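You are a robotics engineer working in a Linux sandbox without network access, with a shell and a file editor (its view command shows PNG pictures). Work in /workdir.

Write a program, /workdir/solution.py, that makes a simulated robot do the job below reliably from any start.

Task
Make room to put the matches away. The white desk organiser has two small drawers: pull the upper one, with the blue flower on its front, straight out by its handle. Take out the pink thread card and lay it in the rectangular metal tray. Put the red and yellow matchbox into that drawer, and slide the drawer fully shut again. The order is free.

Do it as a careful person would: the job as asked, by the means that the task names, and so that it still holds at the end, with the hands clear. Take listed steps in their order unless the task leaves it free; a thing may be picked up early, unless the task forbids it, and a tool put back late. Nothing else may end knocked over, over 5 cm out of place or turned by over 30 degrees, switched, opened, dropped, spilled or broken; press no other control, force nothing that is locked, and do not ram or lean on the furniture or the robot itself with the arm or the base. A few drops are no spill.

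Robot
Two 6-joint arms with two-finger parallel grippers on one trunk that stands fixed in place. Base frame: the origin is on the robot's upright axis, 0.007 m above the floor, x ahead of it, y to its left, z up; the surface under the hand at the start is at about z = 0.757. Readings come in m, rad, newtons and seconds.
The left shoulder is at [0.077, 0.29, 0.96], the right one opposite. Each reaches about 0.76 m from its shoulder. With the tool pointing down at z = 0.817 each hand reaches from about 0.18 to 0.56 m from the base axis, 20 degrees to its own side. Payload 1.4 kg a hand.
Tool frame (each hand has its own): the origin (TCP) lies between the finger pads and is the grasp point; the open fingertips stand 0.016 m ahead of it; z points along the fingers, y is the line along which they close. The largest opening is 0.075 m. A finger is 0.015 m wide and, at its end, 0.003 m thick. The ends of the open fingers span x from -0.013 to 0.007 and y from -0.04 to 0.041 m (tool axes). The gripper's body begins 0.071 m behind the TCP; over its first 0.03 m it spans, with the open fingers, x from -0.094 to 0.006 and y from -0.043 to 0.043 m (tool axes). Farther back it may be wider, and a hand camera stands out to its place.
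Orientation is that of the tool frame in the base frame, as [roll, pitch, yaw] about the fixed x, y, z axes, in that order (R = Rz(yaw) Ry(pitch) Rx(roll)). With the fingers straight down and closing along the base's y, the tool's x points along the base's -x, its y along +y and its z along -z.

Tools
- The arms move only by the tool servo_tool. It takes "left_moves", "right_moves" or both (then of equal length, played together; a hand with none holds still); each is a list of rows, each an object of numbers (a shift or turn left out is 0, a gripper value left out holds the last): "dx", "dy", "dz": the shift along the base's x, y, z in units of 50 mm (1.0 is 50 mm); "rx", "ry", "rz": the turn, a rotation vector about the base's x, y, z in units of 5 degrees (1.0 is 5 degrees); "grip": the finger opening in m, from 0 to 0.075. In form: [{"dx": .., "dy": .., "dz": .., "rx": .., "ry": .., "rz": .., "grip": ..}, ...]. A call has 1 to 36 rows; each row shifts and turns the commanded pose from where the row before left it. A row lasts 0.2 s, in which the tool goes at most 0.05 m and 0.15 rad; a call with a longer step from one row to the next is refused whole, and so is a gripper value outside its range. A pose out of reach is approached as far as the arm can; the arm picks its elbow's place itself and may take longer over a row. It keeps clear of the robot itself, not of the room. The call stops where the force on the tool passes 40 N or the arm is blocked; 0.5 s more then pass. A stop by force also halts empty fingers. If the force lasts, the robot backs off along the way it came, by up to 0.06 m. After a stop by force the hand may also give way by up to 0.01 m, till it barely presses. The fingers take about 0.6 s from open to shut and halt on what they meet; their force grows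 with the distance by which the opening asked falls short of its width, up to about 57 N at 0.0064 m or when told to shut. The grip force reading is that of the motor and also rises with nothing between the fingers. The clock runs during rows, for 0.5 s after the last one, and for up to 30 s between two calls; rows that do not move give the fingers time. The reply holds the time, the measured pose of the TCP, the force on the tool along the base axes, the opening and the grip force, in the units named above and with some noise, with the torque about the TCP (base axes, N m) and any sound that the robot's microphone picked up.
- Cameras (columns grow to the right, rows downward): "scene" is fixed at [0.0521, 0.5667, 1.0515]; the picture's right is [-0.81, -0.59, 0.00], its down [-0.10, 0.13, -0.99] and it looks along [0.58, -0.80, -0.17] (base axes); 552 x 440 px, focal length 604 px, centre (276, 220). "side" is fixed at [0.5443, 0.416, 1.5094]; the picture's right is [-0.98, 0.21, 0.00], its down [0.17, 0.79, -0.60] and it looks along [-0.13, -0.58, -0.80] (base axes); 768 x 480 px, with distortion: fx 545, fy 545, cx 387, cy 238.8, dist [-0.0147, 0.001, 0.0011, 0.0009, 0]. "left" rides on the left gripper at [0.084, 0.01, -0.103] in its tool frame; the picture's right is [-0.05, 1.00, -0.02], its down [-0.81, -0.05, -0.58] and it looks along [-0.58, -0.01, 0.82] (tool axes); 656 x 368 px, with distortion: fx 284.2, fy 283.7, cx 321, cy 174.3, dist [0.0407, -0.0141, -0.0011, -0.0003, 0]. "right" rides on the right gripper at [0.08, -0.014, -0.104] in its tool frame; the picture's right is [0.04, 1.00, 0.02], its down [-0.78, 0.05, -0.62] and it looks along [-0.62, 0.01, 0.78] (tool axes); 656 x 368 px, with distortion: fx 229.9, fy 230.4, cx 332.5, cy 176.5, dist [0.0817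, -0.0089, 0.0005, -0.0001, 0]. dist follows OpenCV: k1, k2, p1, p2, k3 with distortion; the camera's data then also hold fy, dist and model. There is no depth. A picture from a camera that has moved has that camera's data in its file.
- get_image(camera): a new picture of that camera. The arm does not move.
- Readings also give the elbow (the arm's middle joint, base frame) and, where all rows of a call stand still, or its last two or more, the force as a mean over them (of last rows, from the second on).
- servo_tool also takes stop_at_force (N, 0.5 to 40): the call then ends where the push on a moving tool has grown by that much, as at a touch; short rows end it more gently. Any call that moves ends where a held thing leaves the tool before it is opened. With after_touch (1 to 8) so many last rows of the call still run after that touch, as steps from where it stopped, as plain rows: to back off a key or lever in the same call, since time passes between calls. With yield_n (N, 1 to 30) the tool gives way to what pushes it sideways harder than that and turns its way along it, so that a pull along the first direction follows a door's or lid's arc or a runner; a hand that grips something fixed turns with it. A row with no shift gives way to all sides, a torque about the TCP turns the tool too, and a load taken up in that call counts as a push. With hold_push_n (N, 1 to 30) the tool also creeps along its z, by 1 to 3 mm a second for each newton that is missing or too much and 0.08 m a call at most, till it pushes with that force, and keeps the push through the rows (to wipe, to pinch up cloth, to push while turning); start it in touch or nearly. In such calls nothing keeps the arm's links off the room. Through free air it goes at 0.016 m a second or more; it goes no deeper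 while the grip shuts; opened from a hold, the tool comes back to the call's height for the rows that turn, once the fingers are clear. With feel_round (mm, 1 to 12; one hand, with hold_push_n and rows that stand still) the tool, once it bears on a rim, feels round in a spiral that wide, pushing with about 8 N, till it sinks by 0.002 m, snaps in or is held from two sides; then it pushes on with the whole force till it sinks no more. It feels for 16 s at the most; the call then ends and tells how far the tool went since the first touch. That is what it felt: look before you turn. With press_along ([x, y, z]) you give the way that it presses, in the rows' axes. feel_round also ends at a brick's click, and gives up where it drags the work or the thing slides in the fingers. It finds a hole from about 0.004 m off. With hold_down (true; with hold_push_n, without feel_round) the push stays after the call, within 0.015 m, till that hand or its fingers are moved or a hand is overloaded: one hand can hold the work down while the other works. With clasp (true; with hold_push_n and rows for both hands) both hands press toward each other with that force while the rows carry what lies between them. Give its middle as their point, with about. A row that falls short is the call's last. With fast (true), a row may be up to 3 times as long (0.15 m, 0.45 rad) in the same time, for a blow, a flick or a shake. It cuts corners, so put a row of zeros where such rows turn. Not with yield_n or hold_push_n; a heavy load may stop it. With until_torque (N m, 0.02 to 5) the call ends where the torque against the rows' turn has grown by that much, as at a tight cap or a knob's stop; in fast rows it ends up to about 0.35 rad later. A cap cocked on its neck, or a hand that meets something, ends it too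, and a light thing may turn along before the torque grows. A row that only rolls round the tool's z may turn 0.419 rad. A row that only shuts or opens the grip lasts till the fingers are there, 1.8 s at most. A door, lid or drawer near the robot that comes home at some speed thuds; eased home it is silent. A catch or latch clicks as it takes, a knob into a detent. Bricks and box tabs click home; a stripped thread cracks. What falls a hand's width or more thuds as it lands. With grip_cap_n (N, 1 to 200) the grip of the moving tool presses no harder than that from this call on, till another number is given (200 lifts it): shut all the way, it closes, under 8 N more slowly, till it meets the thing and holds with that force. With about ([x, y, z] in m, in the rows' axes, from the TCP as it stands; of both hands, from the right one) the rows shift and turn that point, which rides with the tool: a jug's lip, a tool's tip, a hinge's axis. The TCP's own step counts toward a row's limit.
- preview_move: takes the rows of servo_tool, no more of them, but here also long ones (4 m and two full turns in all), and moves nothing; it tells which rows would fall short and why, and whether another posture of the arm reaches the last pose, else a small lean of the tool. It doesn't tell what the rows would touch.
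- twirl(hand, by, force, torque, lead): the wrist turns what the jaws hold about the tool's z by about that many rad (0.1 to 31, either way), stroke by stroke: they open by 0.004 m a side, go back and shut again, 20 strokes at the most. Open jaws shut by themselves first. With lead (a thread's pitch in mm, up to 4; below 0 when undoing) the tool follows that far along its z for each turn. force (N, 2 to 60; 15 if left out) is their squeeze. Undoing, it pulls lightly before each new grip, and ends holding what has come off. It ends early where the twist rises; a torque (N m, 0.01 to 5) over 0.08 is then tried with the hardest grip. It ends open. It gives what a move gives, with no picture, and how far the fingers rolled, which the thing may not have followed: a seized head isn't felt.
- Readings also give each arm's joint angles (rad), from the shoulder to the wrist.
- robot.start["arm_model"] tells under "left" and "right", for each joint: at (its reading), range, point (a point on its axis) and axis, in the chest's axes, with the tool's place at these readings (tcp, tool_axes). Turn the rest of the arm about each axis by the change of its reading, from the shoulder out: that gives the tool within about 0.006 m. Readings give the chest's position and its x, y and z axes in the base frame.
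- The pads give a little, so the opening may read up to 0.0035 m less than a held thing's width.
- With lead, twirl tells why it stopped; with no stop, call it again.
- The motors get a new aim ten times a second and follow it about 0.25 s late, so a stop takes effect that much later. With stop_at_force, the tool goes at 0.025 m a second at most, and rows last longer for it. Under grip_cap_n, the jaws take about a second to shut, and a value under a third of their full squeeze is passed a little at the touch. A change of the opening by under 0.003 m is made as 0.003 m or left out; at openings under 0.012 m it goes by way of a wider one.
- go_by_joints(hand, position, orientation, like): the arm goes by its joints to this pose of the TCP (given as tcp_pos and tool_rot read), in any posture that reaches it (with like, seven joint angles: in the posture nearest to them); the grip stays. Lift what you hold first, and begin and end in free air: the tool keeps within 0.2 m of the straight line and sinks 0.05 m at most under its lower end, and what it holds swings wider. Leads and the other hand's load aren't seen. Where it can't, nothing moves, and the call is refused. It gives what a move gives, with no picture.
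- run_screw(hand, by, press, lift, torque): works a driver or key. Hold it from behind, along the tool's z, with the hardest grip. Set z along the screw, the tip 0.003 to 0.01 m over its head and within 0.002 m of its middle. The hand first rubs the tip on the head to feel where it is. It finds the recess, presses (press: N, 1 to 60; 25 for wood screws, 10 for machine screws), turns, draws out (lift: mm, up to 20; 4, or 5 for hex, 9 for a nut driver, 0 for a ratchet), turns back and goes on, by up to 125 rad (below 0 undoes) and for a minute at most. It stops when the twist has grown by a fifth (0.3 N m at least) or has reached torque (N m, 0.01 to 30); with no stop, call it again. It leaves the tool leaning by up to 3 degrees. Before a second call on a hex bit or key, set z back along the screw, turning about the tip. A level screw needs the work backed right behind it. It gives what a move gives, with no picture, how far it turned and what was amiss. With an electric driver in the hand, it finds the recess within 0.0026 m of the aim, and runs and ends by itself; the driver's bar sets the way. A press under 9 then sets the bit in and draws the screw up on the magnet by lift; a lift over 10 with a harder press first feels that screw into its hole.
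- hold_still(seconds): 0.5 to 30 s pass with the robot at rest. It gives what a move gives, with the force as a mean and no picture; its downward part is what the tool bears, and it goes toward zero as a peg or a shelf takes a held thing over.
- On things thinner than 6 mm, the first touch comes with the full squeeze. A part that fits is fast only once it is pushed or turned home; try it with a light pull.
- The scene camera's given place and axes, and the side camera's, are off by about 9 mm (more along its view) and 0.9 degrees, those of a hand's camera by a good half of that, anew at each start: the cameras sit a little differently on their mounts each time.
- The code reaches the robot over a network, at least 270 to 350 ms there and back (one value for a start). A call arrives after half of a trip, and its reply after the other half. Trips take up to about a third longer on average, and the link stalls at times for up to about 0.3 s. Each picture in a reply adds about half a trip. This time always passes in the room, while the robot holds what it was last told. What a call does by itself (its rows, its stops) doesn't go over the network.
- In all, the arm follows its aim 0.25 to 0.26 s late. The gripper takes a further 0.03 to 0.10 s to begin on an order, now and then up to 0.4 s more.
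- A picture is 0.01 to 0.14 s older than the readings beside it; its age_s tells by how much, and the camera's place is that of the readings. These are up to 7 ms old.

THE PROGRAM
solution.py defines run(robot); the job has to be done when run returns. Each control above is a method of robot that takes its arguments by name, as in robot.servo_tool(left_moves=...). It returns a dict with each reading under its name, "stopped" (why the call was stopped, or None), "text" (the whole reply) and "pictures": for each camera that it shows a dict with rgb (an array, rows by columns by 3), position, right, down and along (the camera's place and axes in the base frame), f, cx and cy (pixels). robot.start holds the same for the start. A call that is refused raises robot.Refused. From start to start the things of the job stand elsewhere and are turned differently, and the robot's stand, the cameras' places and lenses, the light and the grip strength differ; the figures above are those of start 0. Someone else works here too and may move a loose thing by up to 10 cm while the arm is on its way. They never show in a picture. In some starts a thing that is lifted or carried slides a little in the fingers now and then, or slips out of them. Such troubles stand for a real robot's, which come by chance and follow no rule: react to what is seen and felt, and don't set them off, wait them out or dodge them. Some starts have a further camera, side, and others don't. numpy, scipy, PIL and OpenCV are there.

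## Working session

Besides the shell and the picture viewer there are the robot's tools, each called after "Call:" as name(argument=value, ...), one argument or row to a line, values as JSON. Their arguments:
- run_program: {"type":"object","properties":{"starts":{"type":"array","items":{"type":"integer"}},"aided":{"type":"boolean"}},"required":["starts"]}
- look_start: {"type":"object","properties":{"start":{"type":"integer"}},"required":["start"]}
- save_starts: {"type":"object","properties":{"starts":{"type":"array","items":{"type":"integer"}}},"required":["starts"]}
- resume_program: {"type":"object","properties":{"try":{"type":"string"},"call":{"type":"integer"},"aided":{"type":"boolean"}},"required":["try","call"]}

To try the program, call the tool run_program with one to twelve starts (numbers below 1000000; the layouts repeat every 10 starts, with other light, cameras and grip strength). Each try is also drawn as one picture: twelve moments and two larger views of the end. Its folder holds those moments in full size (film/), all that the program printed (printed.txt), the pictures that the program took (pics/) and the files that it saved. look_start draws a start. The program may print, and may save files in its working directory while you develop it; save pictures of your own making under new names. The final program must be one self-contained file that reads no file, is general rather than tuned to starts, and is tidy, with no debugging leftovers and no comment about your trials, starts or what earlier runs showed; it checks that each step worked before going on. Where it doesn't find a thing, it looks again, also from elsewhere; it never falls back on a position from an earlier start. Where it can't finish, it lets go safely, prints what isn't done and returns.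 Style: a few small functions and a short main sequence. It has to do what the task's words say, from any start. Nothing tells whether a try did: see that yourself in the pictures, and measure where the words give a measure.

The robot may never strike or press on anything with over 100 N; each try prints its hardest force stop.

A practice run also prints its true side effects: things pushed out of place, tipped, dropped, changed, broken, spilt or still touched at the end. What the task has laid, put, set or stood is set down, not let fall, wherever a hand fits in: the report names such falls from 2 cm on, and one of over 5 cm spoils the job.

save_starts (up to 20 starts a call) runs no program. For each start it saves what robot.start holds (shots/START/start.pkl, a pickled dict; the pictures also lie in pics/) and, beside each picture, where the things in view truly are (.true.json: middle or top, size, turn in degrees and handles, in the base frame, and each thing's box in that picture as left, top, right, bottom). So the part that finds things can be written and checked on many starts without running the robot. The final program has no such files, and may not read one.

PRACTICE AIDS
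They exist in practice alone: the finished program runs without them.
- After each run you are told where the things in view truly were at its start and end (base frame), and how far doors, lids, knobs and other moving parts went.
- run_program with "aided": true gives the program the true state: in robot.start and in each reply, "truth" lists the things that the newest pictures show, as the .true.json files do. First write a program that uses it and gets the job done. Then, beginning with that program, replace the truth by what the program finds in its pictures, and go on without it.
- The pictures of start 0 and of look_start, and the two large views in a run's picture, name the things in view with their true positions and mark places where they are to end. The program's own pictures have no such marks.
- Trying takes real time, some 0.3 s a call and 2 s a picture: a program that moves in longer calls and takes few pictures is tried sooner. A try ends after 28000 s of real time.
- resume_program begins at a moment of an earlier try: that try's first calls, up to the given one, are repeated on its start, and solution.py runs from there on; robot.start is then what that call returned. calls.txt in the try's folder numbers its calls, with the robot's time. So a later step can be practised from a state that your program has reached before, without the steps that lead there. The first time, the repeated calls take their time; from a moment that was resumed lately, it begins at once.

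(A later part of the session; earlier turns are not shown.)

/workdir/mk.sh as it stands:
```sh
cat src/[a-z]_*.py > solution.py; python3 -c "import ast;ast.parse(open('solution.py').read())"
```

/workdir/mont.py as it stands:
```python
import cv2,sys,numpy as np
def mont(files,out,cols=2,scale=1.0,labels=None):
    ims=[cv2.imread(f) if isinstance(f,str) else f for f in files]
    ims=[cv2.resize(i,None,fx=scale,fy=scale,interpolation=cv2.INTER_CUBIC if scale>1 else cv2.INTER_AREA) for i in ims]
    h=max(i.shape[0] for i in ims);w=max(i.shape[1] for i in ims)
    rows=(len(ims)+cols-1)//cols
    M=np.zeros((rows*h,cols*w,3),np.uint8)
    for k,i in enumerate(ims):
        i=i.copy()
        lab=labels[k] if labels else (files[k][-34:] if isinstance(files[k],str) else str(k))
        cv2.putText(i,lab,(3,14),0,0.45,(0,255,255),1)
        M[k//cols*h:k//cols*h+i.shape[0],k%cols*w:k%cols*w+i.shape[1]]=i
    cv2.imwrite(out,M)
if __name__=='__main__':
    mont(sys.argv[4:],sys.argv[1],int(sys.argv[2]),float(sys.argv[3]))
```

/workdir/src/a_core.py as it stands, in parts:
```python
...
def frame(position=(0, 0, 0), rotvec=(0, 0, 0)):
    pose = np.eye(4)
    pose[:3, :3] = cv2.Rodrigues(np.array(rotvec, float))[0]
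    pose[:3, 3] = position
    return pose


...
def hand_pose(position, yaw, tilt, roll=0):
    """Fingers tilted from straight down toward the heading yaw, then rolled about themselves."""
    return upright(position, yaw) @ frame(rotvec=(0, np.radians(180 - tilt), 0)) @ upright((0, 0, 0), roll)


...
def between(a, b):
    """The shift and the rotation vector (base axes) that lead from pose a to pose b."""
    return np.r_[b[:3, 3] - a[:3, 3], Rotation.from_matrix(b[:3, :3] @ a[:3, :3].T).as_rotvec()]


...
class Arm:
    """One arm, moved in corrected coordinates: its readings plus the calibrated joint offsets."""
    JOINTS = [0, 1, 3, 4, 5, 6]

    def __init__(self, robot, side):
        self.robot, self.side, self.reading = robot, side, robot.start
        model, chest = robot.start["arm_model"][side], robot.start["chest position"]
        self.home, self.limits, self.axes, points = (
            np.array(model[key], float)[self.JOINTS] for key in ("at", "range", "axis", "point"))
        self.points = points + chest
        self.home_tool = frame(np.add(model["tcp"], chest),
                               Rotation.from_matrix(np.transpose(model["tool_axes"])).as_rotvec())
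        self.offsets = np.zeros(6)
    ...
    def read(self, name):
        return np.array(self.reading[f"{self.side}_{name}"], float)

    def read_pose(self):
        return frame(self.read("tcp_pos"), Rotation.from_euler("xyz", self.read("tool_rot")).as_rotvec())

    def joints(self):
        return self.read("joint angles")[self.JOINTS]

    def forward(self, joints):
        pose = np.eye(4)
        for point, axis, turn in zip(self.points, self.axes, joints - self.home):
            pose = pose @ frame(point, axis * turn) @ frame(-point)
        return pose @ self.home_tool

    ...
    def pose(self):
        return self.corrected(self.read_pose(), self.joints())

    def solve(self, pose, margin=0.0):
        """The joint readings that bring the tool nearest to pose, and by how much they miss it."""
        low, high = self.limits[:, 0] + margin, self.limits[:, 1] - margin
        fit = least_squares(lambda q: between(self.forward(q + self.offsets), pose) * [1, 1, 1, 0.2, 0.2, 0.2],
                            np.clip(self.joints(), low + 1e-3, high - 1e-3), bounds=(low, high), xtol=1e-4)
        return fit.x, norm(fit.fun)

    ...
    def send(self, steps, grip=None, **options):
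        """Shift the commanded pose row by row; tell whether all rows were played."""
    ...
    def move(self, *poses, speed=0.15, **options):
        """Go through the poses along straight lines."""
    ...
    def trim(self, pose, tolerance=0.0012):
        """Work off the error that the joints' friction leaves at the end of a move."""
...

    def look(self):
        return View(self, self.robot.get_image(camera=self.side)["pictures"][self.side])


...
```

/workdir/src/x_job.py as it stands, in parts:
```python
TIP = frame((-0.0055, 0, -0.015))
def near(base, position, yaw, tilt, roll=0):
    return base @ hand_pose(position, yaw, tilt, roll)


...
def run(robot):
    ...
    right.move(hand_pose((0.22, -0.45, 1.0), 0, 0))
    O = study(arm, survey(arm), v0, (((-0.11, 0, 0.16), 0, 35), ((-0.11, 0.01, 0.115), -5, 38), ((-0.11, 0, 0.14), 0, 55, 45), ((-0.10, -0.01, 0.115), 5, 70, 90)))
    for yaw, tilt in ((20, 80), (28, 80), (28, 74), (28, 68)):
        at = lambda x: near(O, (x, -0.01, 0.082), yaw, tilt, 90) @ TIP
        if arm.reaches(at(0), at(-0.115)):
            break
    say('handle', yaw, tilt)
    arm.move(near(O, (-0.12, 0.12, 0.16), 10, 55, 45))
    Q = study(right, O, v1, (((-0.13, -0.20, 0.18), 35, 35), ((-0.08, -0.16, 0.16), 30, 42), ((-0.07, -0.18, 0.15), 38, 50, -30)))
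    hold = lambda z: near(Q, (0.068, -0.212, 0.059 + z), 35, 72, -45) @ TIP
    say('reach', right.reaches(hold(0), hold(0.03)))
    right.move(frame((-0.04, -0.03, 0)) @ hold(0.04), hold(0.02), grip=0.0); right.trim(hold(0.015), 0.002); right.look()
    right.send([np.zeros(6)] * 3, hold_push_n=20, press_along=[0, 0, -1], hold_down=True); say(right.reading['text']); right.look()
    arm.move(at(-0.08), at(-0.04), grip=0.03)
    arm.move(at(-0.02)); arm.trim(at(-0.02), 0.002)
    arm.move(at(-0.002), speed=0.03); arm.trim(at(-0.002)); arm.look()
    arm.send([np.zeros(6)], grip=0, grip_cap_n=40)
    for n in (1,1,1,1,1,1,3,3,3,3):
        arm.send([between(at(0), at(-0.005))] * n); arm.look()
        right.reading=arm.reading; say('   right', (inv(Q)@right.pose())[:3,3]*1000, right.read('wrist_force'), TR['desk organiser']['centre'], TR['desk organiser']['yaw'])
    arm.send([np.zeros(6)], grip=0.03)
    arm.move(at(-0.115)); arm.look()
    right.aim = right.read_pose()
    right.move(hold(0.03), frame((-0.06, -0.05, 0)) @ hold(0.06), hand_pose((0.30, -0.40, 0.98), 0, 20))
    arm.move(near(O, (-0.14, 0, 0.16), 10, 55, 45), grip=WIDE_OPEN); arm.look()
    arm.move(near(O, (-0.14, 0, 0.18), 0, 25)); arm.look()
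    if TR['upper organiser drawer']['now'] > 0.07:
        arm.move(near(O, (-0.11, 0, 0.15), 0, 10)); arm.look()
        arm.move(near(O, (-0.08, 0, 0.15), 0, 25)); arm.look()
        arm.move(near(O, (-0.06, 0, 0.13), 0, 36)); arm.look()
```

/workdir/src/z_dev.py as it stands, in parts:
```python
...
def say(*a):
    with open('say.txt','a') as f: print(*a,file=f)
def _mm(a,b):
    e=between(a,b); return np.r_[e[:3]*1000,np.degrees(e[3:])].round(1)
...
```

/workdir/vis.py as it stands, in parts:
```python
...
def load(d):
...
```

View /workdir/v/a.png

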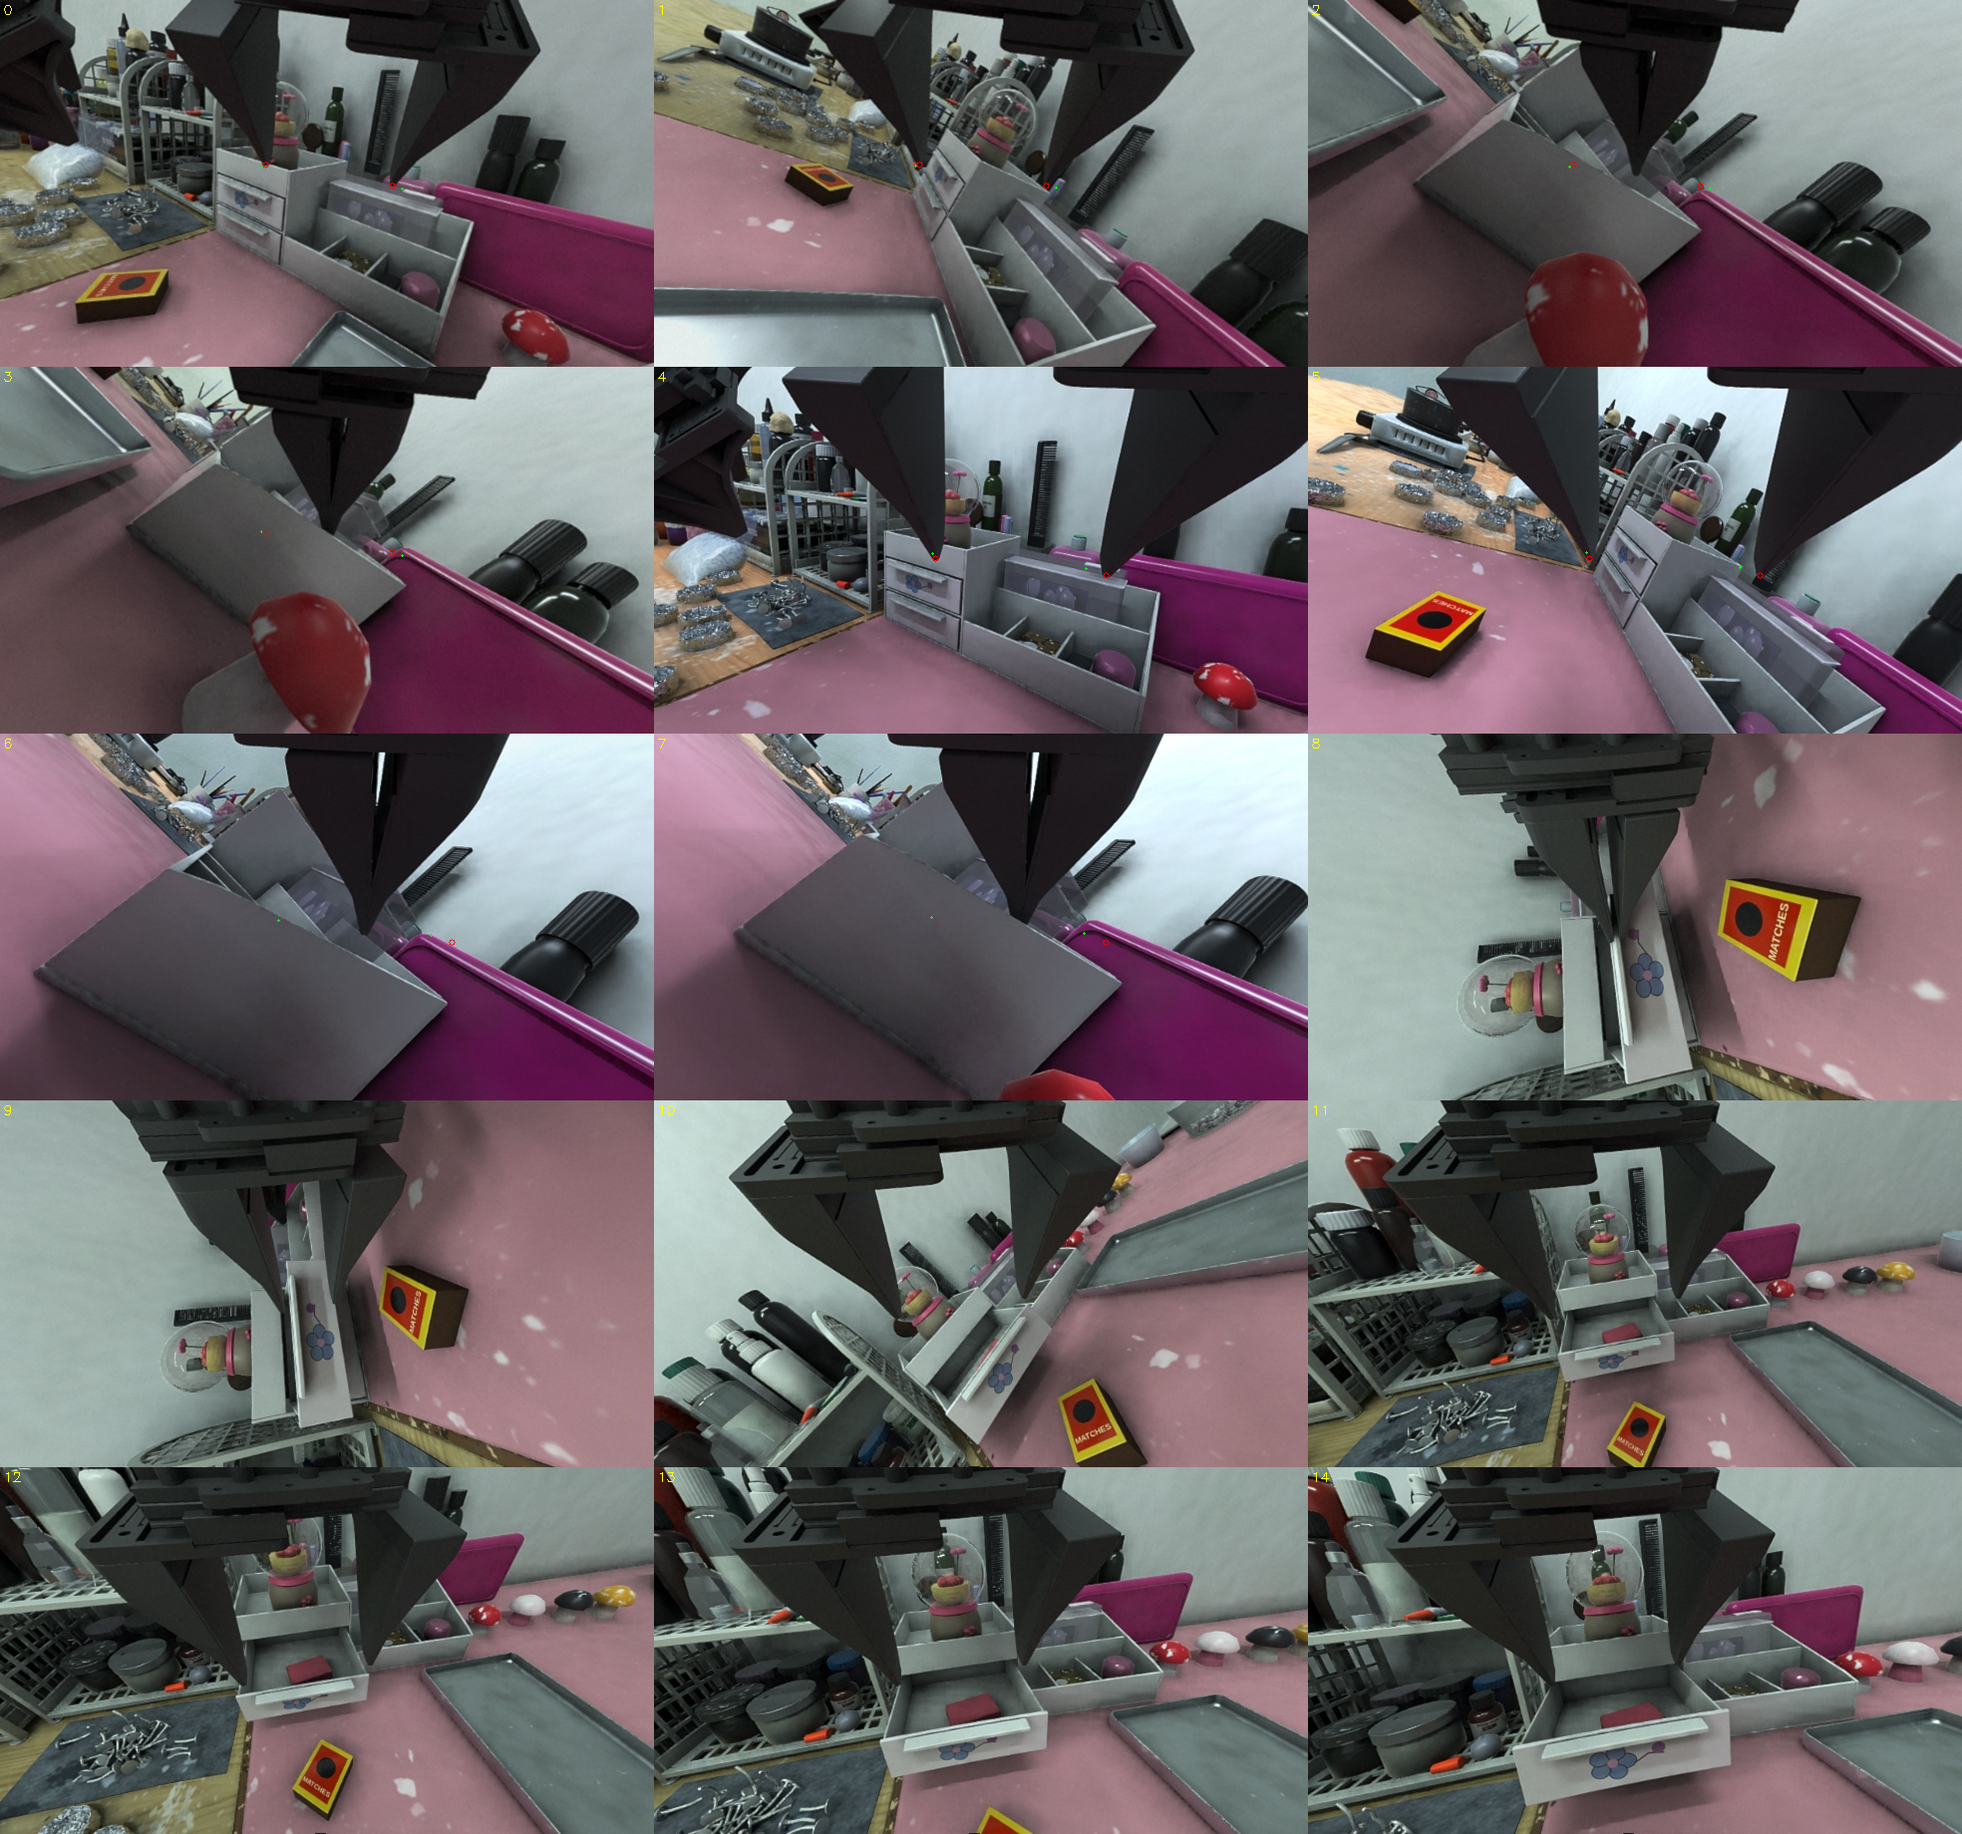

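```bash
cd /workdir; python3 - <<'E'
s=open('src/x_job.py').read()
s=s.replace("35, 72, -45) @ TIP","35, 62, -90) @ TIP").replace("[np.zeros(6)] * 3, hold_push_n=20","[np.zeros(6)] * 20, hold_push_n=12").replace("; say(right.reading['text'])","; say('   dev',_mm(hold(0),right.pose()))")
s=s.replace("((-0.07, -0.18, 0.15), 38, 50, -30)","((-0.09, -0.15, 0.17), 20, 42, -30)")
s=s.replace("for n in (1,1,1,1,1,1,3,3,3,3)","for n in (4,7,7)")
s=s.replace("right.move(frame((-0.04, -0.03, 0)) @ hold(0.04)","right.move(frame((-0.07, -0.05, 0)) @ hold(0.07)")
open('src/x_job.py','w').write(s)
E
sh mk.sh
```

```text
(no output)
```

Call:
run_program(
  starts=[12,19,20,13],
  aided=true,
)

```text
start 12: the program ran to its end; ended at 87 s after 56 calls; force stops 0; side effects: organiser was pushed out of place; picture: runs/007_start12/film.png
truly, at the start (base frame, m): upper organiser drawer middle [0.626, 0.283, 0.83], slid to 0.0 (shut 0.0, open 0.085); pink thread card middle [0.62, 0.275, 0.829], turned -72.0 degrees; candle tray top [0.342, -0.023, 0.776], turned 135.0 degrees; matchbox middle [0.424, 0.167, 0.782], turned 161.0 degrees; cooling tray middle [0.342, -0.023, 0.78], turned 135.0 degrees; foil mould middle [0.276, 0.354, 0.775], turned 52.0 degrees; foil mould middle [0.378, 0.366, 0.775], turned -70.0 degrees; foil mould middle [0.327, 0.443, 0.775], turned -162.0 degrees; foil mould middle [0.422, 0.431, 0.775], turned 146.0 degrees; tabbed wick middle [0.485, 0.417, 0.773], turned 160.0 degrees; foil mould middle [0.426, 0.482, 0.775], turned 25.0 degrees; tabbed wick middle [0.499, 0.417, 0.775], turned -3.0 degrees; foil mould middle [0.345, 0.529, 0.775], turned -63.0 degrees; tabbed wick middle [0.491, 0.426, 0.773], turned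 47.0 degrees; foil mould middle [0.39, 0.519, 0.775], turned 61.0 degrees; tabbed wick middle [0.482, 0.455, 0.782], turned 2.0 degrees
truly, at the end (base frame, m): upper organiser drawer middle [0.496, 0.113, 0.83], slid to 0.0822 (shut 0.0, open 0.085); pink thread card middle [0.484, 0.111, 0.829], turned -107.0 degrees; candle tray top [0.311, -0.048, 0.776], turned 115.0 degrees; matchbox middle [0.424, 0.167, 0.782], turned 161.0 degrees; upper organiser drawer top [0.501, 0.11, 0.821], turned -120.0 degrees; putty tube middle [0.624, 0.397, 0.927], turned 6.0 degrees; sponge middle [0.357, -0.309, 0.788]; epoxy sachet middle [0.608, 0.417, 0.922], turned 5.0 degrees; tabbed wick middle [0.499, 0.417, 0.775], turned -3.0 degrees; super glue tube middle [0.593, 0.436, 0.926], turned 4.0 degrees; tabbed wick middle [0.485, 0.417, 0.773], turned 160.0 degrees; tabbed wick middle [0.491, 0.426, 0.773], turned 47.0 degrees; flower snow globe middle [0.557, 0.074, 0.922], turned -119.0 degrees; grey dome cap middle [0.588, 0.431, 0.79], turned -84.0 degrees; foil mould middle [0.378, 0.366, 0.775], turned -70.0 degrees; brown hand mirror middle [0.712, 0.326, 0.854], turned -84.0 degrees
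truly, parts that move: upper organiser drawer slides from 0 (shut) to 85 (open) mm: 0 at the start, 0 to 82.3 on the way, 82.2 at the end; lower organiser drawer slides from 0 (shut) to 85 (open) mm: 0 at the start, 0 to 0 on the way, 0 at the end

start 19: the program ran to its end; ended at 87 s after 57 calls; force stops 0; side effects: candle tray was pushed out of place; organiser was pushed out of place; picture: runs/007_start19/film.png
truly, at the start (base frame, m): upper organiser drawer middle [0.67, 0.213, 0.821], slid to 0.0 (shut 0.0, open 0.085); pink thread card middle [0.663, 0.206, 0.82], turned -77.0 degrees; candle tray top [0.484, 0.058, 0.766], turned -128.0 degrees; matchbox middle [0.32, 0.188, 0.772], turned 106.0 degrees; foil mould middle [0.343, 0.365, 0.766], turned 102.0 degrees; foil mould middle [0.407, 0.36, 0.766], turned -84.0 degrees; foil mould middle [0.465, 0.319, 0.766], turned -114.0 degrees; cooling tray middle [0.484, 0.058, 0.77], turned -128.0 degrees; foil mould middle [0.471, 0.392, 0.766], turned 138.0 degrees; foil mould middle [0.399, 0.45, 0.766], turned -26.0 degrees; tabbed wick middle [0.544, 0.359, 0.764], turned 155.0 degrees; foil mould middle [0.491, 0.429, 0.766], turned 19.0 degrees; tabbed wick middle [0.558, 0.357, 0.765], turned -8.0 degrees; foil mould middle [0.459, 0.469, 0.766], turned 56.0 degrees; tabbed wick middle [0.551, 0.367, 0.764], turned 41.0 degrees; flower snow globe middle [0.661, 0.209, 0.912], turned -89.0 degrees
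truly, at the end (base frame, m): upper organiser drawer middle [0.547, 0.099, 0.821], slid to 0.0786 (shut 0.0, open 0.085); pink thread card middle [0.537, 0.097, 0.82], turned -108.0 degrees; candle tray top [0.426, 0.022, 0.766], turned -140.0 degrees; matchbox middle [0.32, 0.188, 0.772], turned 106.0 degrees; upper organiser drawer top [0.552, 0.096, 0.812], turned -120.0 degrees; sponge middle [0.348, -0.352, 0.779]; flower snow globe middle [0.605, 0.062, 0.912], turned -120.0 degrees; putty tube middle [0.681, 0.325, 0.918], turned 0.0 degrees; epoxy sachet middle [0.667, 0.347, 0.912], turned -1.0 degrees; tabbed wick middle [0.558, 0.357, 0.765], turned -8.0 degrees; super glue tube middle [0.653, 0.367, 0.917], turned -2.0 degrees; tabbed wick middle [0.544, 0.359, 0.764], turned 155.0 degrees; foil mould middle [0.465, 0.319, 0.766], turned -114.0 degrees; lower organiser drawer middle [0.615, 0.06, 0.778], slid to -0.0 (shut 0.0, open 0.085); tabbed wick middle [0.551, 0.367, 0.764], turned 41.0 degrees; grey dome cap middle [0.648, 0.363, 0.78], turned -90.0 degrees
truly, parts that move: upper organiser drawer slides from 0 (shut) to 85 (open) mm: 0 at the start, 0 to 78.6 on the way, 78.6 at the end; lower organiser drawer slides from 0 (shut) to 85 (open) mm: 0 at the start, 0 to 0 on the way, -0 at the end

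start 20: the program ran to its end; ended at 87 s after 53 calls; force stops 0; side effects: candle tray was pushed out of place; toadstool was pushed out of place; organiser was pushed out of place; picture: runs/007_start20/film.png
truly, at the start (base frame, m): upper organiser drawer middle [0.665, 0.098, 0.832], slid to 0.0 (shut 0.0, open 0.085); candle tray top [0.416, -0.21, 0.778], turned 1.0 degrees; matchbox middle [0.499, 0.013, 0.784], turned -62.0 degrees; upper organiser drawer top [0.67, 0.097, 0.823], turned -96.0 degrees; steel spoon middle [0.311, 0.483, 0.779], turned -95.0 degrees; hot plate knob middle [0.306, 0.612, 0.802], turned to 0.0 degrees (shut 0.0, open 240.0); wax-filled foil mould middle [0.389, 0.43, 0.777], turned 87.0 degrees; cooling tray middle [0.416, -0.21, 0.782], turned 1.0 degrees; wax pan middle [0.385, 0.691, 0.868], turned 98.0 degrees; foil mould middle [0.428, 0.444, 0.777], turned 122.0 degrees; hot plate middle [0.392, 0.634, 0.803], turned -94.0 degrees; foil mould middle [0.448, 0.489, 0.777], turned 139.0 degrees; foil mould middle [0.445, 0.396, 0.777], turned -75.0 degrees; foil mould middle [0.359, 0.288, 0.777], turned 34.0 degrees; square felt mat middle [0.4, 0.634, 0.771], its own corners [[0.318, 0.737, 0.771], [0.3, 0.55, 0.771], [0.482, 0.533, 0.771], [0.499, 0.719, 0.771]], 100% lying open; foil mould middle [0.477, 0.459, 0.777], turned -141.0 degrees
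truly, at the end (base frame, m): upper organiser drawer middle [0.531, 0.015, 0.832], slid to 0.0786 (shut 0.0, open 0.085); pink thread card middle [0.521, 0.012, 0.831], turned -107.0 degrees; candle tray top [0.354, -0.233, 0.778], turned 7.0 degrees; matchbox middle [0.499, 0.013, 0.784], turned -62.0 degrees; upper organiser drawer top [0.536, 0.012, 0.823], turned -119.0 degrees; sponge middle [0.285, -0.427, 0.79]; flower snow globe middle [0.59, -0.021, 0.923], turned -118.0 degrees; putty tube middle [0.692, 0.21, 0.929], turned -6.0 degrees; epoxy sachet middle [0.681, 0.233, 0.924], turned -7.0 degrees; lower organiser drawer middle [0.6, -0.023, 0.789], slid to 0.0 (shut 0.0, open 0.085); tabbed wick middle [0.573, 0.255, 0.777], turned -14.0 degrees; tabbed wick middle [0.56, 0.258, 0.775], turned 148.0 degrees; super glue tube middle [0.669, 0.254, 0.928], turned -8.0 degrees; plastic wax scraper middle [0.361, -0.516, 0.781], turned 74.0 degrees; tabbed wick middle [0.568, 0.266, 0.775], turned 35.0 degrees; grey dome cap middle [0.663, 0.251, 0.792], turned -96.0 degrees
truly, parts that move: upper organiser drawer slides from 0 (shut) to 85 (open) mm: 0 at the start, 0 to 78.6 on the way, 78.6 at the end; hot plate knob turns from 0 (shut) to 240 (open) degrees: 0 at the start, 0 to 0 on the way, 0 at the end; lower organiser drawer slides from 0 (shut) to 85 (open) mm: 0 at the start, 0 to 0 on the way, 0 at the end

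start 13: the program ran to its end; ended at 88 s after 52 calls; force stops 0; side effects: organiser was pushed out of place; picture: runs/007_start13/film.png
truly, at the start (base frame, m): upper organiser drawer middle [0.65, 0.144, 0.819], slid to 0.0 (shut 0.0, open 0.085); pink thread card middle [0.643, 0.136, 0.818], turned -74.0 degrees; candle tray top [0.486, -0.186, 0.765], turned 168.0 degrees; matchbox middle [0.295, -0.037, 0.771], turned -29.0 degrees; foil mould middle [0.358, 0.276, 0.764], turned 45.0 degrees; foil mould middle [0.461, 0.247, 0.764], turned -106.0 degrees; foil mould middle [0.425, 0.325, 0.764], turned -94.0 degrees; foil mould middle [0.477, 0.313, 0.764], turned 113.0 degrees; foil mould middle [0.481, 0.361, 0.764], turned 20.0 degrees; foil mould middle [0.404, 0.414, 0.764], turned -68.0 degrees; tabbed wick middle [0.534, 0.291, 0.762], turned 155.0 degrees; foil mould middle [0.449, 0.401, 0.764], turned 56.0 degrees; wax-filled foil mould middle [0.344, 0.441, 0.764], turned 94.0 degrees; tabbed wick middle [0.548, 0.289, 0.763], turned -7.0 degrees; tabbed wick middle [0.541, 0.3, 0.762], turned 42.0 degrees; tabbed wick middle [0.534, 0.329, 0.77], turned -3.0 degrees
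truly, at the end (base frame, m): upper organiser drawer middle [0.532, 0.075, 0.819], slid to 0.0801 (shut 0.0, open 0.085); pink thread card middle [0.521, 0.071, 0.818], turned -100.0 degrees; candle tray top [0.468, -0.219, 0.765], turned 158.0 degrees; matchbox middle [0.295, -0.037, 0.771], turned -29.0 degrees; upper organiser drawer top [0.537, 0.073, 0.81], turned -112.0 degrees; flower snow globe middle [0.596, 0.045, 0.91], turned -111.0 degrees; sponge middle [0.345, -0.422, 0.777]; lower organiser drawer middle [0.606, 0.045, 0.776], slid to 0.0 (shut 0.0, open 0.085); putty tube middle [0.672, 0.259, 0.916], turned 1.0 degrees; foil mould middle [0.461, 0.247, 0.764], turned -106.0 degrees; epoxy sachet middle [0.657, 0.28, 0.911], turned 0.0 degrees; tabbed wick middle [0.548, 0.289, 0.763], turned -7.0 degrees; tabbed wick middle [0.534, 0.291, 0.762], turned 155.0 degrees; desk organiser middle [0.585, -0.036, 0.82], turned -112.0 degrees; super glue tube middle [0.644, 0.3, 0.915], turned -1.0 degrees; tabbed wick middle [0.541, 0.3, 0.762], turned 42.0 degrees
truly, parts that move: upper organiser drawer slides from 0 (shut) to 85 (open) mm: 0 at the start, 0 to 80.1 on the way, 80.1 at the end; lower organiser drawer slides from 0 (shut) to 85 (open) mm: 0 at the start, 0 to 0 on the way, 0 at the end
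```

```bash
cd /workdir; for s in 12 19 20 13; do sed -n '/^handle/,$p' runs/007_start$s/say.txt | grep -v 'study/move\|study drawer\|trim\|L move\|PIC' | cut -c1-150 ; done
```

```text
handle 20 80
fit 0.6666666666666666
CAL O [0.5748 0.2828 0.7744] 7.5 dq [ 0.  -0.  -0.  -0.3  0.3 -0.2] mount [ 3.5  2.1 13.8 -0.1  0.   0.2] [0.32]
fit 0.8067632850241546
CAL O [0.5832 0.2776 0.774 ] 5.2 dq [ 0.   0.1 -0.  -0.3  1.2  1.3] mount [ 4.3  1.3 13.4 -0.3 -0.2  0.1] [0.34, 0.28]
fit 0.6666666666666666
CAL O [0.5823 0.2785 0.7736] 5.4 dq [ 0.   0.3 -0.  -0.3  1.4  1.6] mount [ 3.4  1.4 13.2 -0.4  0.4  0.1] [0.38, 0.3, 0.32]
reach True
21 R move t37 n 15 P [  53.  -215.    94.1] lag [ 1.   0.1 -8. ] F [-10.8  -8.2   2.6] g 0.0 37.1 
26 R  t46 n 20 P [  72.3 -206.7   62.7] lag [-18.3 -11.4  10.1] F [-7.4 -5.1  8. ] g 0.0 37.2 
   dev [17.4 10.1 -3.4  4.7 -8.1 -0.2]
36 L  t59 n 1 P [-13.8 -20.7  83.1] lag [ 1.1  1.1 -4.4] F [-1.5  1.2  2.9] g 0.0038 33.4 
37 L  t61 n 4 P [-27.1 -22.9  82.9] lag [-5.7  2.8 -4. ] F [ 5.2 -1.3 -0.5] g 0.0038 33.5 
   right [  76.1234 -204.0141   62.0377] [-7.  -5.6  8.9] [0.65, 0.204, 0.831] -83.0
39 L  t63 n 7 P [-59.6 -24.4  82.3] lag [-8.4  4.3 -3. ] F [ 4.4 -1.3 -0.5] g 0.0038 33.3 
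   right [  76.1239 -204.0149   61.9377] [-6.6 -5.1  8.9] [0.65, 0.204, 0.831] -83.0
41 L  t66 n 7 P [-97.6 -24.9  82.1] lag [-5.7  5.5 -2.4] F [ 4.2 -1.9 -0.6] g 0.0038 33.4 
   right [  76.1333 -203.9153   61.9377] [-5.7 -5.3  9.4] [0.65, 0.204, 0.831] -83.0
43 L  t68 n 1 P [-103.4  -19.3   78.3] lag [0.4 0.7 1.3] F [ 1.   0.6 -1.7] g 0.0296 0.1 
46 R move t75 n 24 P [-373.7 -659.2  122. ] lag [26.7 13.2 83.7] F [-0.4  2.9  0.4] g 0.0 36.9 
handle 20 80
fit 0.6086956521739131
CAL O [0.6261 0.2129 0.7665] 1.6 dq [-0.  -0.  -0.  -0.5 -0.5  0.3] mount [ 0.5 -1.2 -8.4 -0.   0.   0.1] [0.39]
fit 0.6521739130434783
CAL O [0.6182 0.2176 0.7631] 2.9 dq [-0.   0.2  0.  -0.3 -1.6 -0.9] mount [ 1.4 -2.  -9.3 -0.2 -0.2  0. ] [0.43, 0.51]
fit 0.6908212560386473
CAL O [0.6175 0.2186 0.7601] 2.5 dq [-0.   0.6 -0.1  0.2 -1.1  0.2] mount [-2.4 -5.  -7.7 -1.3  1.3 -0.1] [0.6, 0.64, 0.47]
reach True
21 R move t38 n 15 P [  53.2 -218.1   94.1] lag [ 0.7  3.1 -8. ] F [-8.7 -5.3  2.1] g 0.0 39.7 
24 R  t44 n 20 P [  72.1 -207.    60.7] lag [-17.3  -6.4  14.7] F [-8.4 -4.3  7.8] g 0.0 39.5 
   dev [17.7  8.9 -5.4  3.8 -7.9 -0.1]
37 L  t60 n 1 P [-11.2 -20.6  84. ] lag [ -0.5   1.7 -12.5] F [-2.2  0.   1.9] g 0.0042 42.9 
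38 L  t61 n 4 P [-25.1 -22.3  84. ] lag [ -6.6   3.4 -12.5] F [ 6.8 -2.8  0.2] g 0.0042 42.8 
   right [  76.9253 -204.1334   60.3089] [-7.6 -4.2  8.8] [0.689, 0.133, 0.821] -89.0
40 L  t64 n 7 P [-56.7 -23.5  83.9] lag [-10.1   4.6 -12.5] F [ 6.1 -1.7 -0.5] g 0.0038 42.2 
   right [  76.9253 -204.1334   60.3089] [-7.7 -5.1  9.2] [0.689, 0.133, 0.821] -89.0
42 L  t67 n 7 P [-91.3 -23.8  83.5] lag [-10.6   5.  -12.1] F [ 6.2 -3.5 -0.1] g 0.0038 42.2 
   right [  76.9297 -204.0335   60.3089] [-8.2 -3.7  9.6] [0.689, 0.133, 0.821] -89.0
44 L  t68 n 1 P [-98.1 -18.6  75.9] lag [-3.8 -0.1 -4.6] F [ 1.2 -0.8 -0.2] g 0.0301 0.1 
47 R move t76 n 24 P [-370.1 -612.4  139.6] lag [25.4  9.6 81.2] F [-2.4  4.9 -1.1] g 0.0 39.0 
handle 20 80
fit 0.6714975845410628
CAL O [0.6101 0.1037 0.7759] -5.9 dq [-0.   0.   0.   1.6  1.5 -1. ] mount [-0.3  0.3 -5.5  0.1 -0.  -0. ] [0.29]
fit 0.6618357487922706
CAL O [0.6111 0.0957 0.7757] -5.8 dq [ 0.   0.  -0.   1.8  2.5 -0.5] mount [ 0.1 -0.7 -5.7 -0.1 -0.1 -0.1] [0.49, 0.45]
fit 0.7391304347826086
CAL O [0.6112 0.0969 0.7757] -6.0 dq [ 0.   0.1 -0.   1.9  2.6 -0.2] mount [-1.  -0.9 -5.7 -0.4  0.3 -0.1] [0.41, 0.59, 0.33]
reach True
21 R move t39 n 15 P [  50.7 -214.2   92.4] lag [ 3.3 -1.2 -6.4] F [-7.3 -2.9  1.1] g 0.0 40.5 
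24 R  t46 n 20 P [  75.2 -205.5   62.5] lag [-18.4  -7.9  13.7] F [-8.3 -2.2  8.8] g 0.0 40.9 
   dev [22.   7.4 -3.5  2.9 -9.7 -0.1]
33 L  t58 n 1 P [-13.  -20.8  84.9] lag [ 1.2  1.3 -4.9] F [-0.5  0.1  1.7] g 0.0036 34.6 
34 L  t60 n 4 P [-25.1 -23.5  85. ] lag [-6.3  5.  -5.1] F [ 7.4 -4.   0.4] g 0.0036 34.5 
   right [  78.9502 -203.1623   61.6949] [-9.2 -2.9 10.1] [0.666, 0.014, 0.833] -96.0
36 L  t62 n 7 P [-58.  -25.   84.9] lag [-8.2  7.  -4.8] F [ 6.5 -2.8  0.3] g 0.0036 34.8 
   right [  78.9663 -203.1607   61.6949] [-6.7 -3.   9.9] [0.666, 0.014, 0.833] -96.0
38 L  t66 n 7 P [-93.1 -26.3  84.4] lag [-8.   8.5 -4. ] F [ 5.8 -2.3 -0.4] g 0.0036 34.6 
   right [  78.9663 -203.1607   61.6949] [-7.  -2.3  9.9] [0.675, 0.018, 0.833] -94.0
40 L  t68 n 1 P [-100.8  -19.2   79.3] lag [-1.2  0.6  1.3] F [0.8 0.1 0.3] g 0.0296 0.2 
43 R move t75 n 23 P [-282.8 -535.2  122.3] lag [25.3  8.5 81.6] F [-2.6  3.1 -1.3] g 0.0 40.5 
handle 20 80
fit 0.6956521739130435
CAL O [0.6035 0.1329 0.7636] 1.2 dq [-0.   0.   0.   2.5  1.7 -0.9] mount [-3.7  2.5 -0.6  0.1 -0.1 -0.1] [0.28]
fit 0.7053140096618358
CAL O [0.5913 0.1409 0.7643] 4.0 dq [ 0.   0.   0.   2.7  0.3 -3.3] mount [-3.8  2.1 -0.7 -0.1 -0.1 -0.2] [0.31, 0.32]
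fit 0.6521739130434783
CAL O [0.5912 0.1412 0.7633] 4.1 dq [-0.   0.2 -0.   2.7  0.6 -3. ] mount [-5.3  0.8 -0.3 -0.6  0.6 -0.2] [0.37, 0.35, 0.46]
reach True
21 R move t40 n 15 P [  52.3 -215.6   94.2] lag [ 1.8  0.6 -8.3] F [-9.3 -4.4  2.2] g 0.0 42.5 
24 R  t47 n 20 P [  75.1 -208.1   62. ] lag [-18.   -7.6  12.9] F [-9.  -4.3  8.4] g 0.0 42.9 
   dev [20.5  8.5 -4.1  3.  -8.6  0.1]
32 L  t58 n 1 P [-14.  -20.2  83.5] lag [ 0.3  0.4 -3.5] F [-2.3  0.4  1.4] g 0.0037 33.7 
33 L  t60 n 4 P [-26.3 -23.   83.4] lag [-7.5  2.7 -3.6] F [ 7.8 -2.5  0.3] g 0.0037 34.7 
   right [  80.0154 -206.2056   61.3124] [-7.7 -3.6  9.8] [0.672, 0.065, 0.82] -84.0
35 L  t63 n 7 P [-60.9 -24.2  83. ] lag [-8.   4.2 -2.6] F [ 5.6 -1.7 -0.5] g 0.0037 34.6 
   right [  80.0154 -206.2056   61.3124] [-7.7 -3.3  9.4] [0.672, 0.065, 0.82] -84.0
37 L  t66 n 7 P [-95.9 -24.9  82.6] lag [-7.9  5.3 -1.5] F [ 4.8 -3.4  0.3] g 0.0037 34.1 
   right [  80.0273 -206.1105   61.3124] [-7.7 -2.4 10.2] [0.672, 0.065, 0.82] -84.0
39 L  t68 n 1 P [-99.4 -20.2  80.4] lag [-4.1  0.9  0.9] F [ 0.5  0.4 -0.1] g 0.0296 0.1 
42 R move t75 n 24 P [-353.8 -521.9  137.6] lag [24.8  7.3 79.7] F [-4.2  4.7 -1.6] g 0.0 42.9 
```

View /workdir/runs/007_start19/film.png

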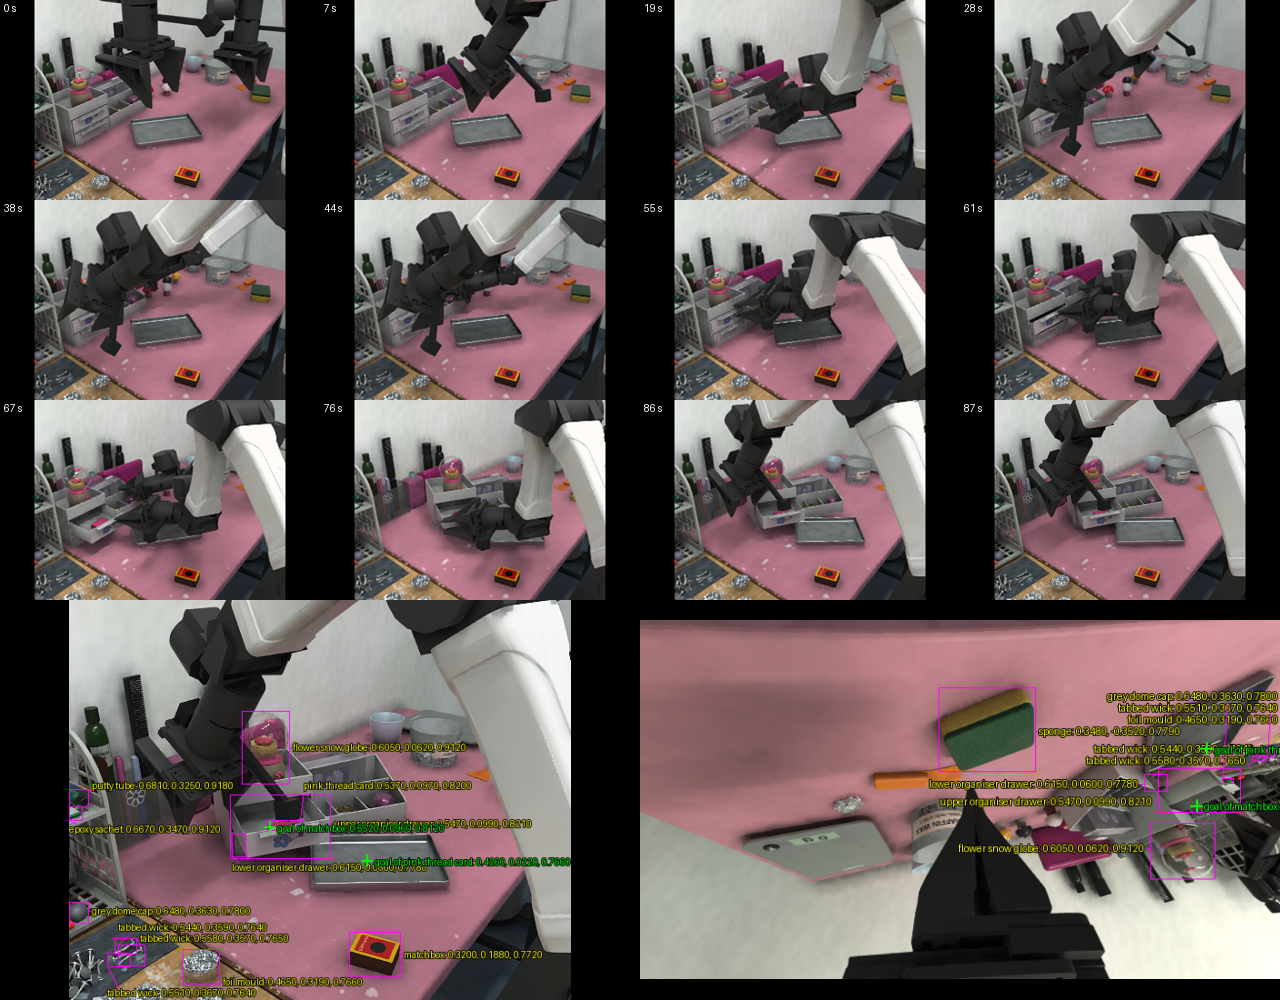

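```bash
cd /workdir; cat > m7.py <<'E'
from off import *
import re
for s,i in ((12,26),(19,24),(20,24),(13,24)):
    L=pickle.load(open(f'runs/007_start{s}/log.pkl','rb')); arm=Arm(types.SimpleNamespace(start=L[0][1]),'right'); arm.reading=L[i][1]
    l=[l for l in open(f'runs/007_start{s}/say.txt') if l.startswith(f'{i} R')][0]
    lag=np.array(re.findall(r'lag \[([^\]]*)\]',l)[0].split(),float)/1000
    arm.reading=L[i-2][1]; aim=arm.read_pose(); arm.reading=L[i][1]; aim[:3,3]=arm.read('tcp_pos')+lag-[0,0,.08]
    q=arm.joints(); qc,miss=arm.solve(aim)
    J=np.array([between(arm.forward(q),arm.forward(q+1e-5*e))/1e-5 for e in np.eye(6)]).T
    tau=-J.T@np.r_[arm.read('wrist_force'),arm.read('wrist_torque')]
    print(s,round(miss,4),'dq',np.degrees(qc-q).round(1),'tau',tau.round(2),'K',(tau/(qc-q)).round(0),arm.read('wrist_torque'), 'J z',J[2].round(2))
E
python3 m7.py
```

```text
12 0.0 dq [-0.1  3.6  1.2  4.6 -0.7  0.5] tau [ 0.24  4.58  1.85  1.23 -0.21  0.13] K [-207.   74.   90.   15.   17.   17.] [0.11 0.02 0.05] J z [ 0.   -0.7  -0.45 -0.23  0.01 -0.04]
19 0.0 dq [ 0.2  3.9 -0.4  5.1 -0.2  0.5] tau [ 0.09  4.11  1.37  1.05 -0.16  0.1 ] K [  28.   60. -220.   12.   58.   11.] [0.08 0.09 0.04] J z [ 0.   -0.69 -0.44 -0.23  0.01 -0.04]
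20 0.0 dq [-0.4  3.8  0.2  6.3 -0.5  0. ] tau [-0.26  4.48  1.29  1.56  0.    0.19] K [ 40.  68. 337.  14.  -0. 329.] [ 0.1   0.   -0.02] J z [ 0.   -0.62 -0.4  -0.24  0.   -0.04]
13 0.0 dq [-0.1  4.1  0.2  5.   0.1  0.2] tau [0.43 3.99 0.81 1.08 0.05 0.05] K [-309.   55.  299.   12.   39.   16.] [0.06 0.27 0.07] J z [ 0.   -0.65 -0.42 -0.24 -0.   -0.04]
```

```bash
cd /workdir; python3 - <<'E'
s=open('src/a_core.py').read()
s=s.replace('''    def look(self):
''','''    def press_down(self, force):
        """Bear on what the tool touches, by aiming as far past it as the soft joints will give."""
        joints = self.joints()
        here = self.forward(joints)
        levers = np.array([between(here, self.forward(joints + step))[2] for step in 1e-4 * np.eye(6)]) / 1e-4
        return self.send([between(self.aim, self.forward(joints - force * levers / self.STIFFNESS)) / 12] * 12)

    def look(self):
''').replace('''    JOINTS = [0, 1, 3, 4, 5, 6]
''','''    JOINTS = [0, 1, 3, 4, 5, 6]
    STIFFNESS = np.array([80, 80, 80, 14, 14, 14])  # N m / rad
''')
open('src/a_core.py','w').write(s)
s=open('src/x_job.py').read()
s=s.replace("right.send([np.zeros(6)] * 20, hold_push_n=12, press_along=[0, 0, -1], hold_down=True)","right.move(hold(-0.008),speed=0.03); say('   dev',_mm(hold(0),right.pose())); right.press_down(10)")
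s=s.replace("    right.aim = right.read_pose()\n","").replace("right.move(hold(0.03), frame","right.move(hold(0), hold(0.03),speed=.07); right.move(frame")
s=s.replace("right.trim(hold(0.015), 0.002)","right.trim(hold(0.015), 0.003)")
s=s.replace("for n in (4,7,7)","for n in (4,7,8)")
s=s[:s.index("    arm.move(near(O, (-0.14, 0, 0.18), 0, 25))")]+'''    arm.move(near(O, (-0.13, 0, 0.18), 0, 20)); arm.look()
    arm.move(near(O, (-0.11, 0, 0.16), 0, 10)); arm.look()
    arm.move(near(O, (-0.13, -0.05, 0.17), 0, 30)); arm.look()
    arm.move(hand_pose((0.36,0.10,0.96), -35, 10)); arm.look()
    arm.move(hand_pose((0.30,0.20,0.96), -20, 0)); arm.look()
    arm.move(hand_pose((0.32,0.0,0.96), -55, 10)); arm.look()
'''
open('src/x_job.py','w').write(s)
E
sh mk.sh
```

```text
(no output)
```

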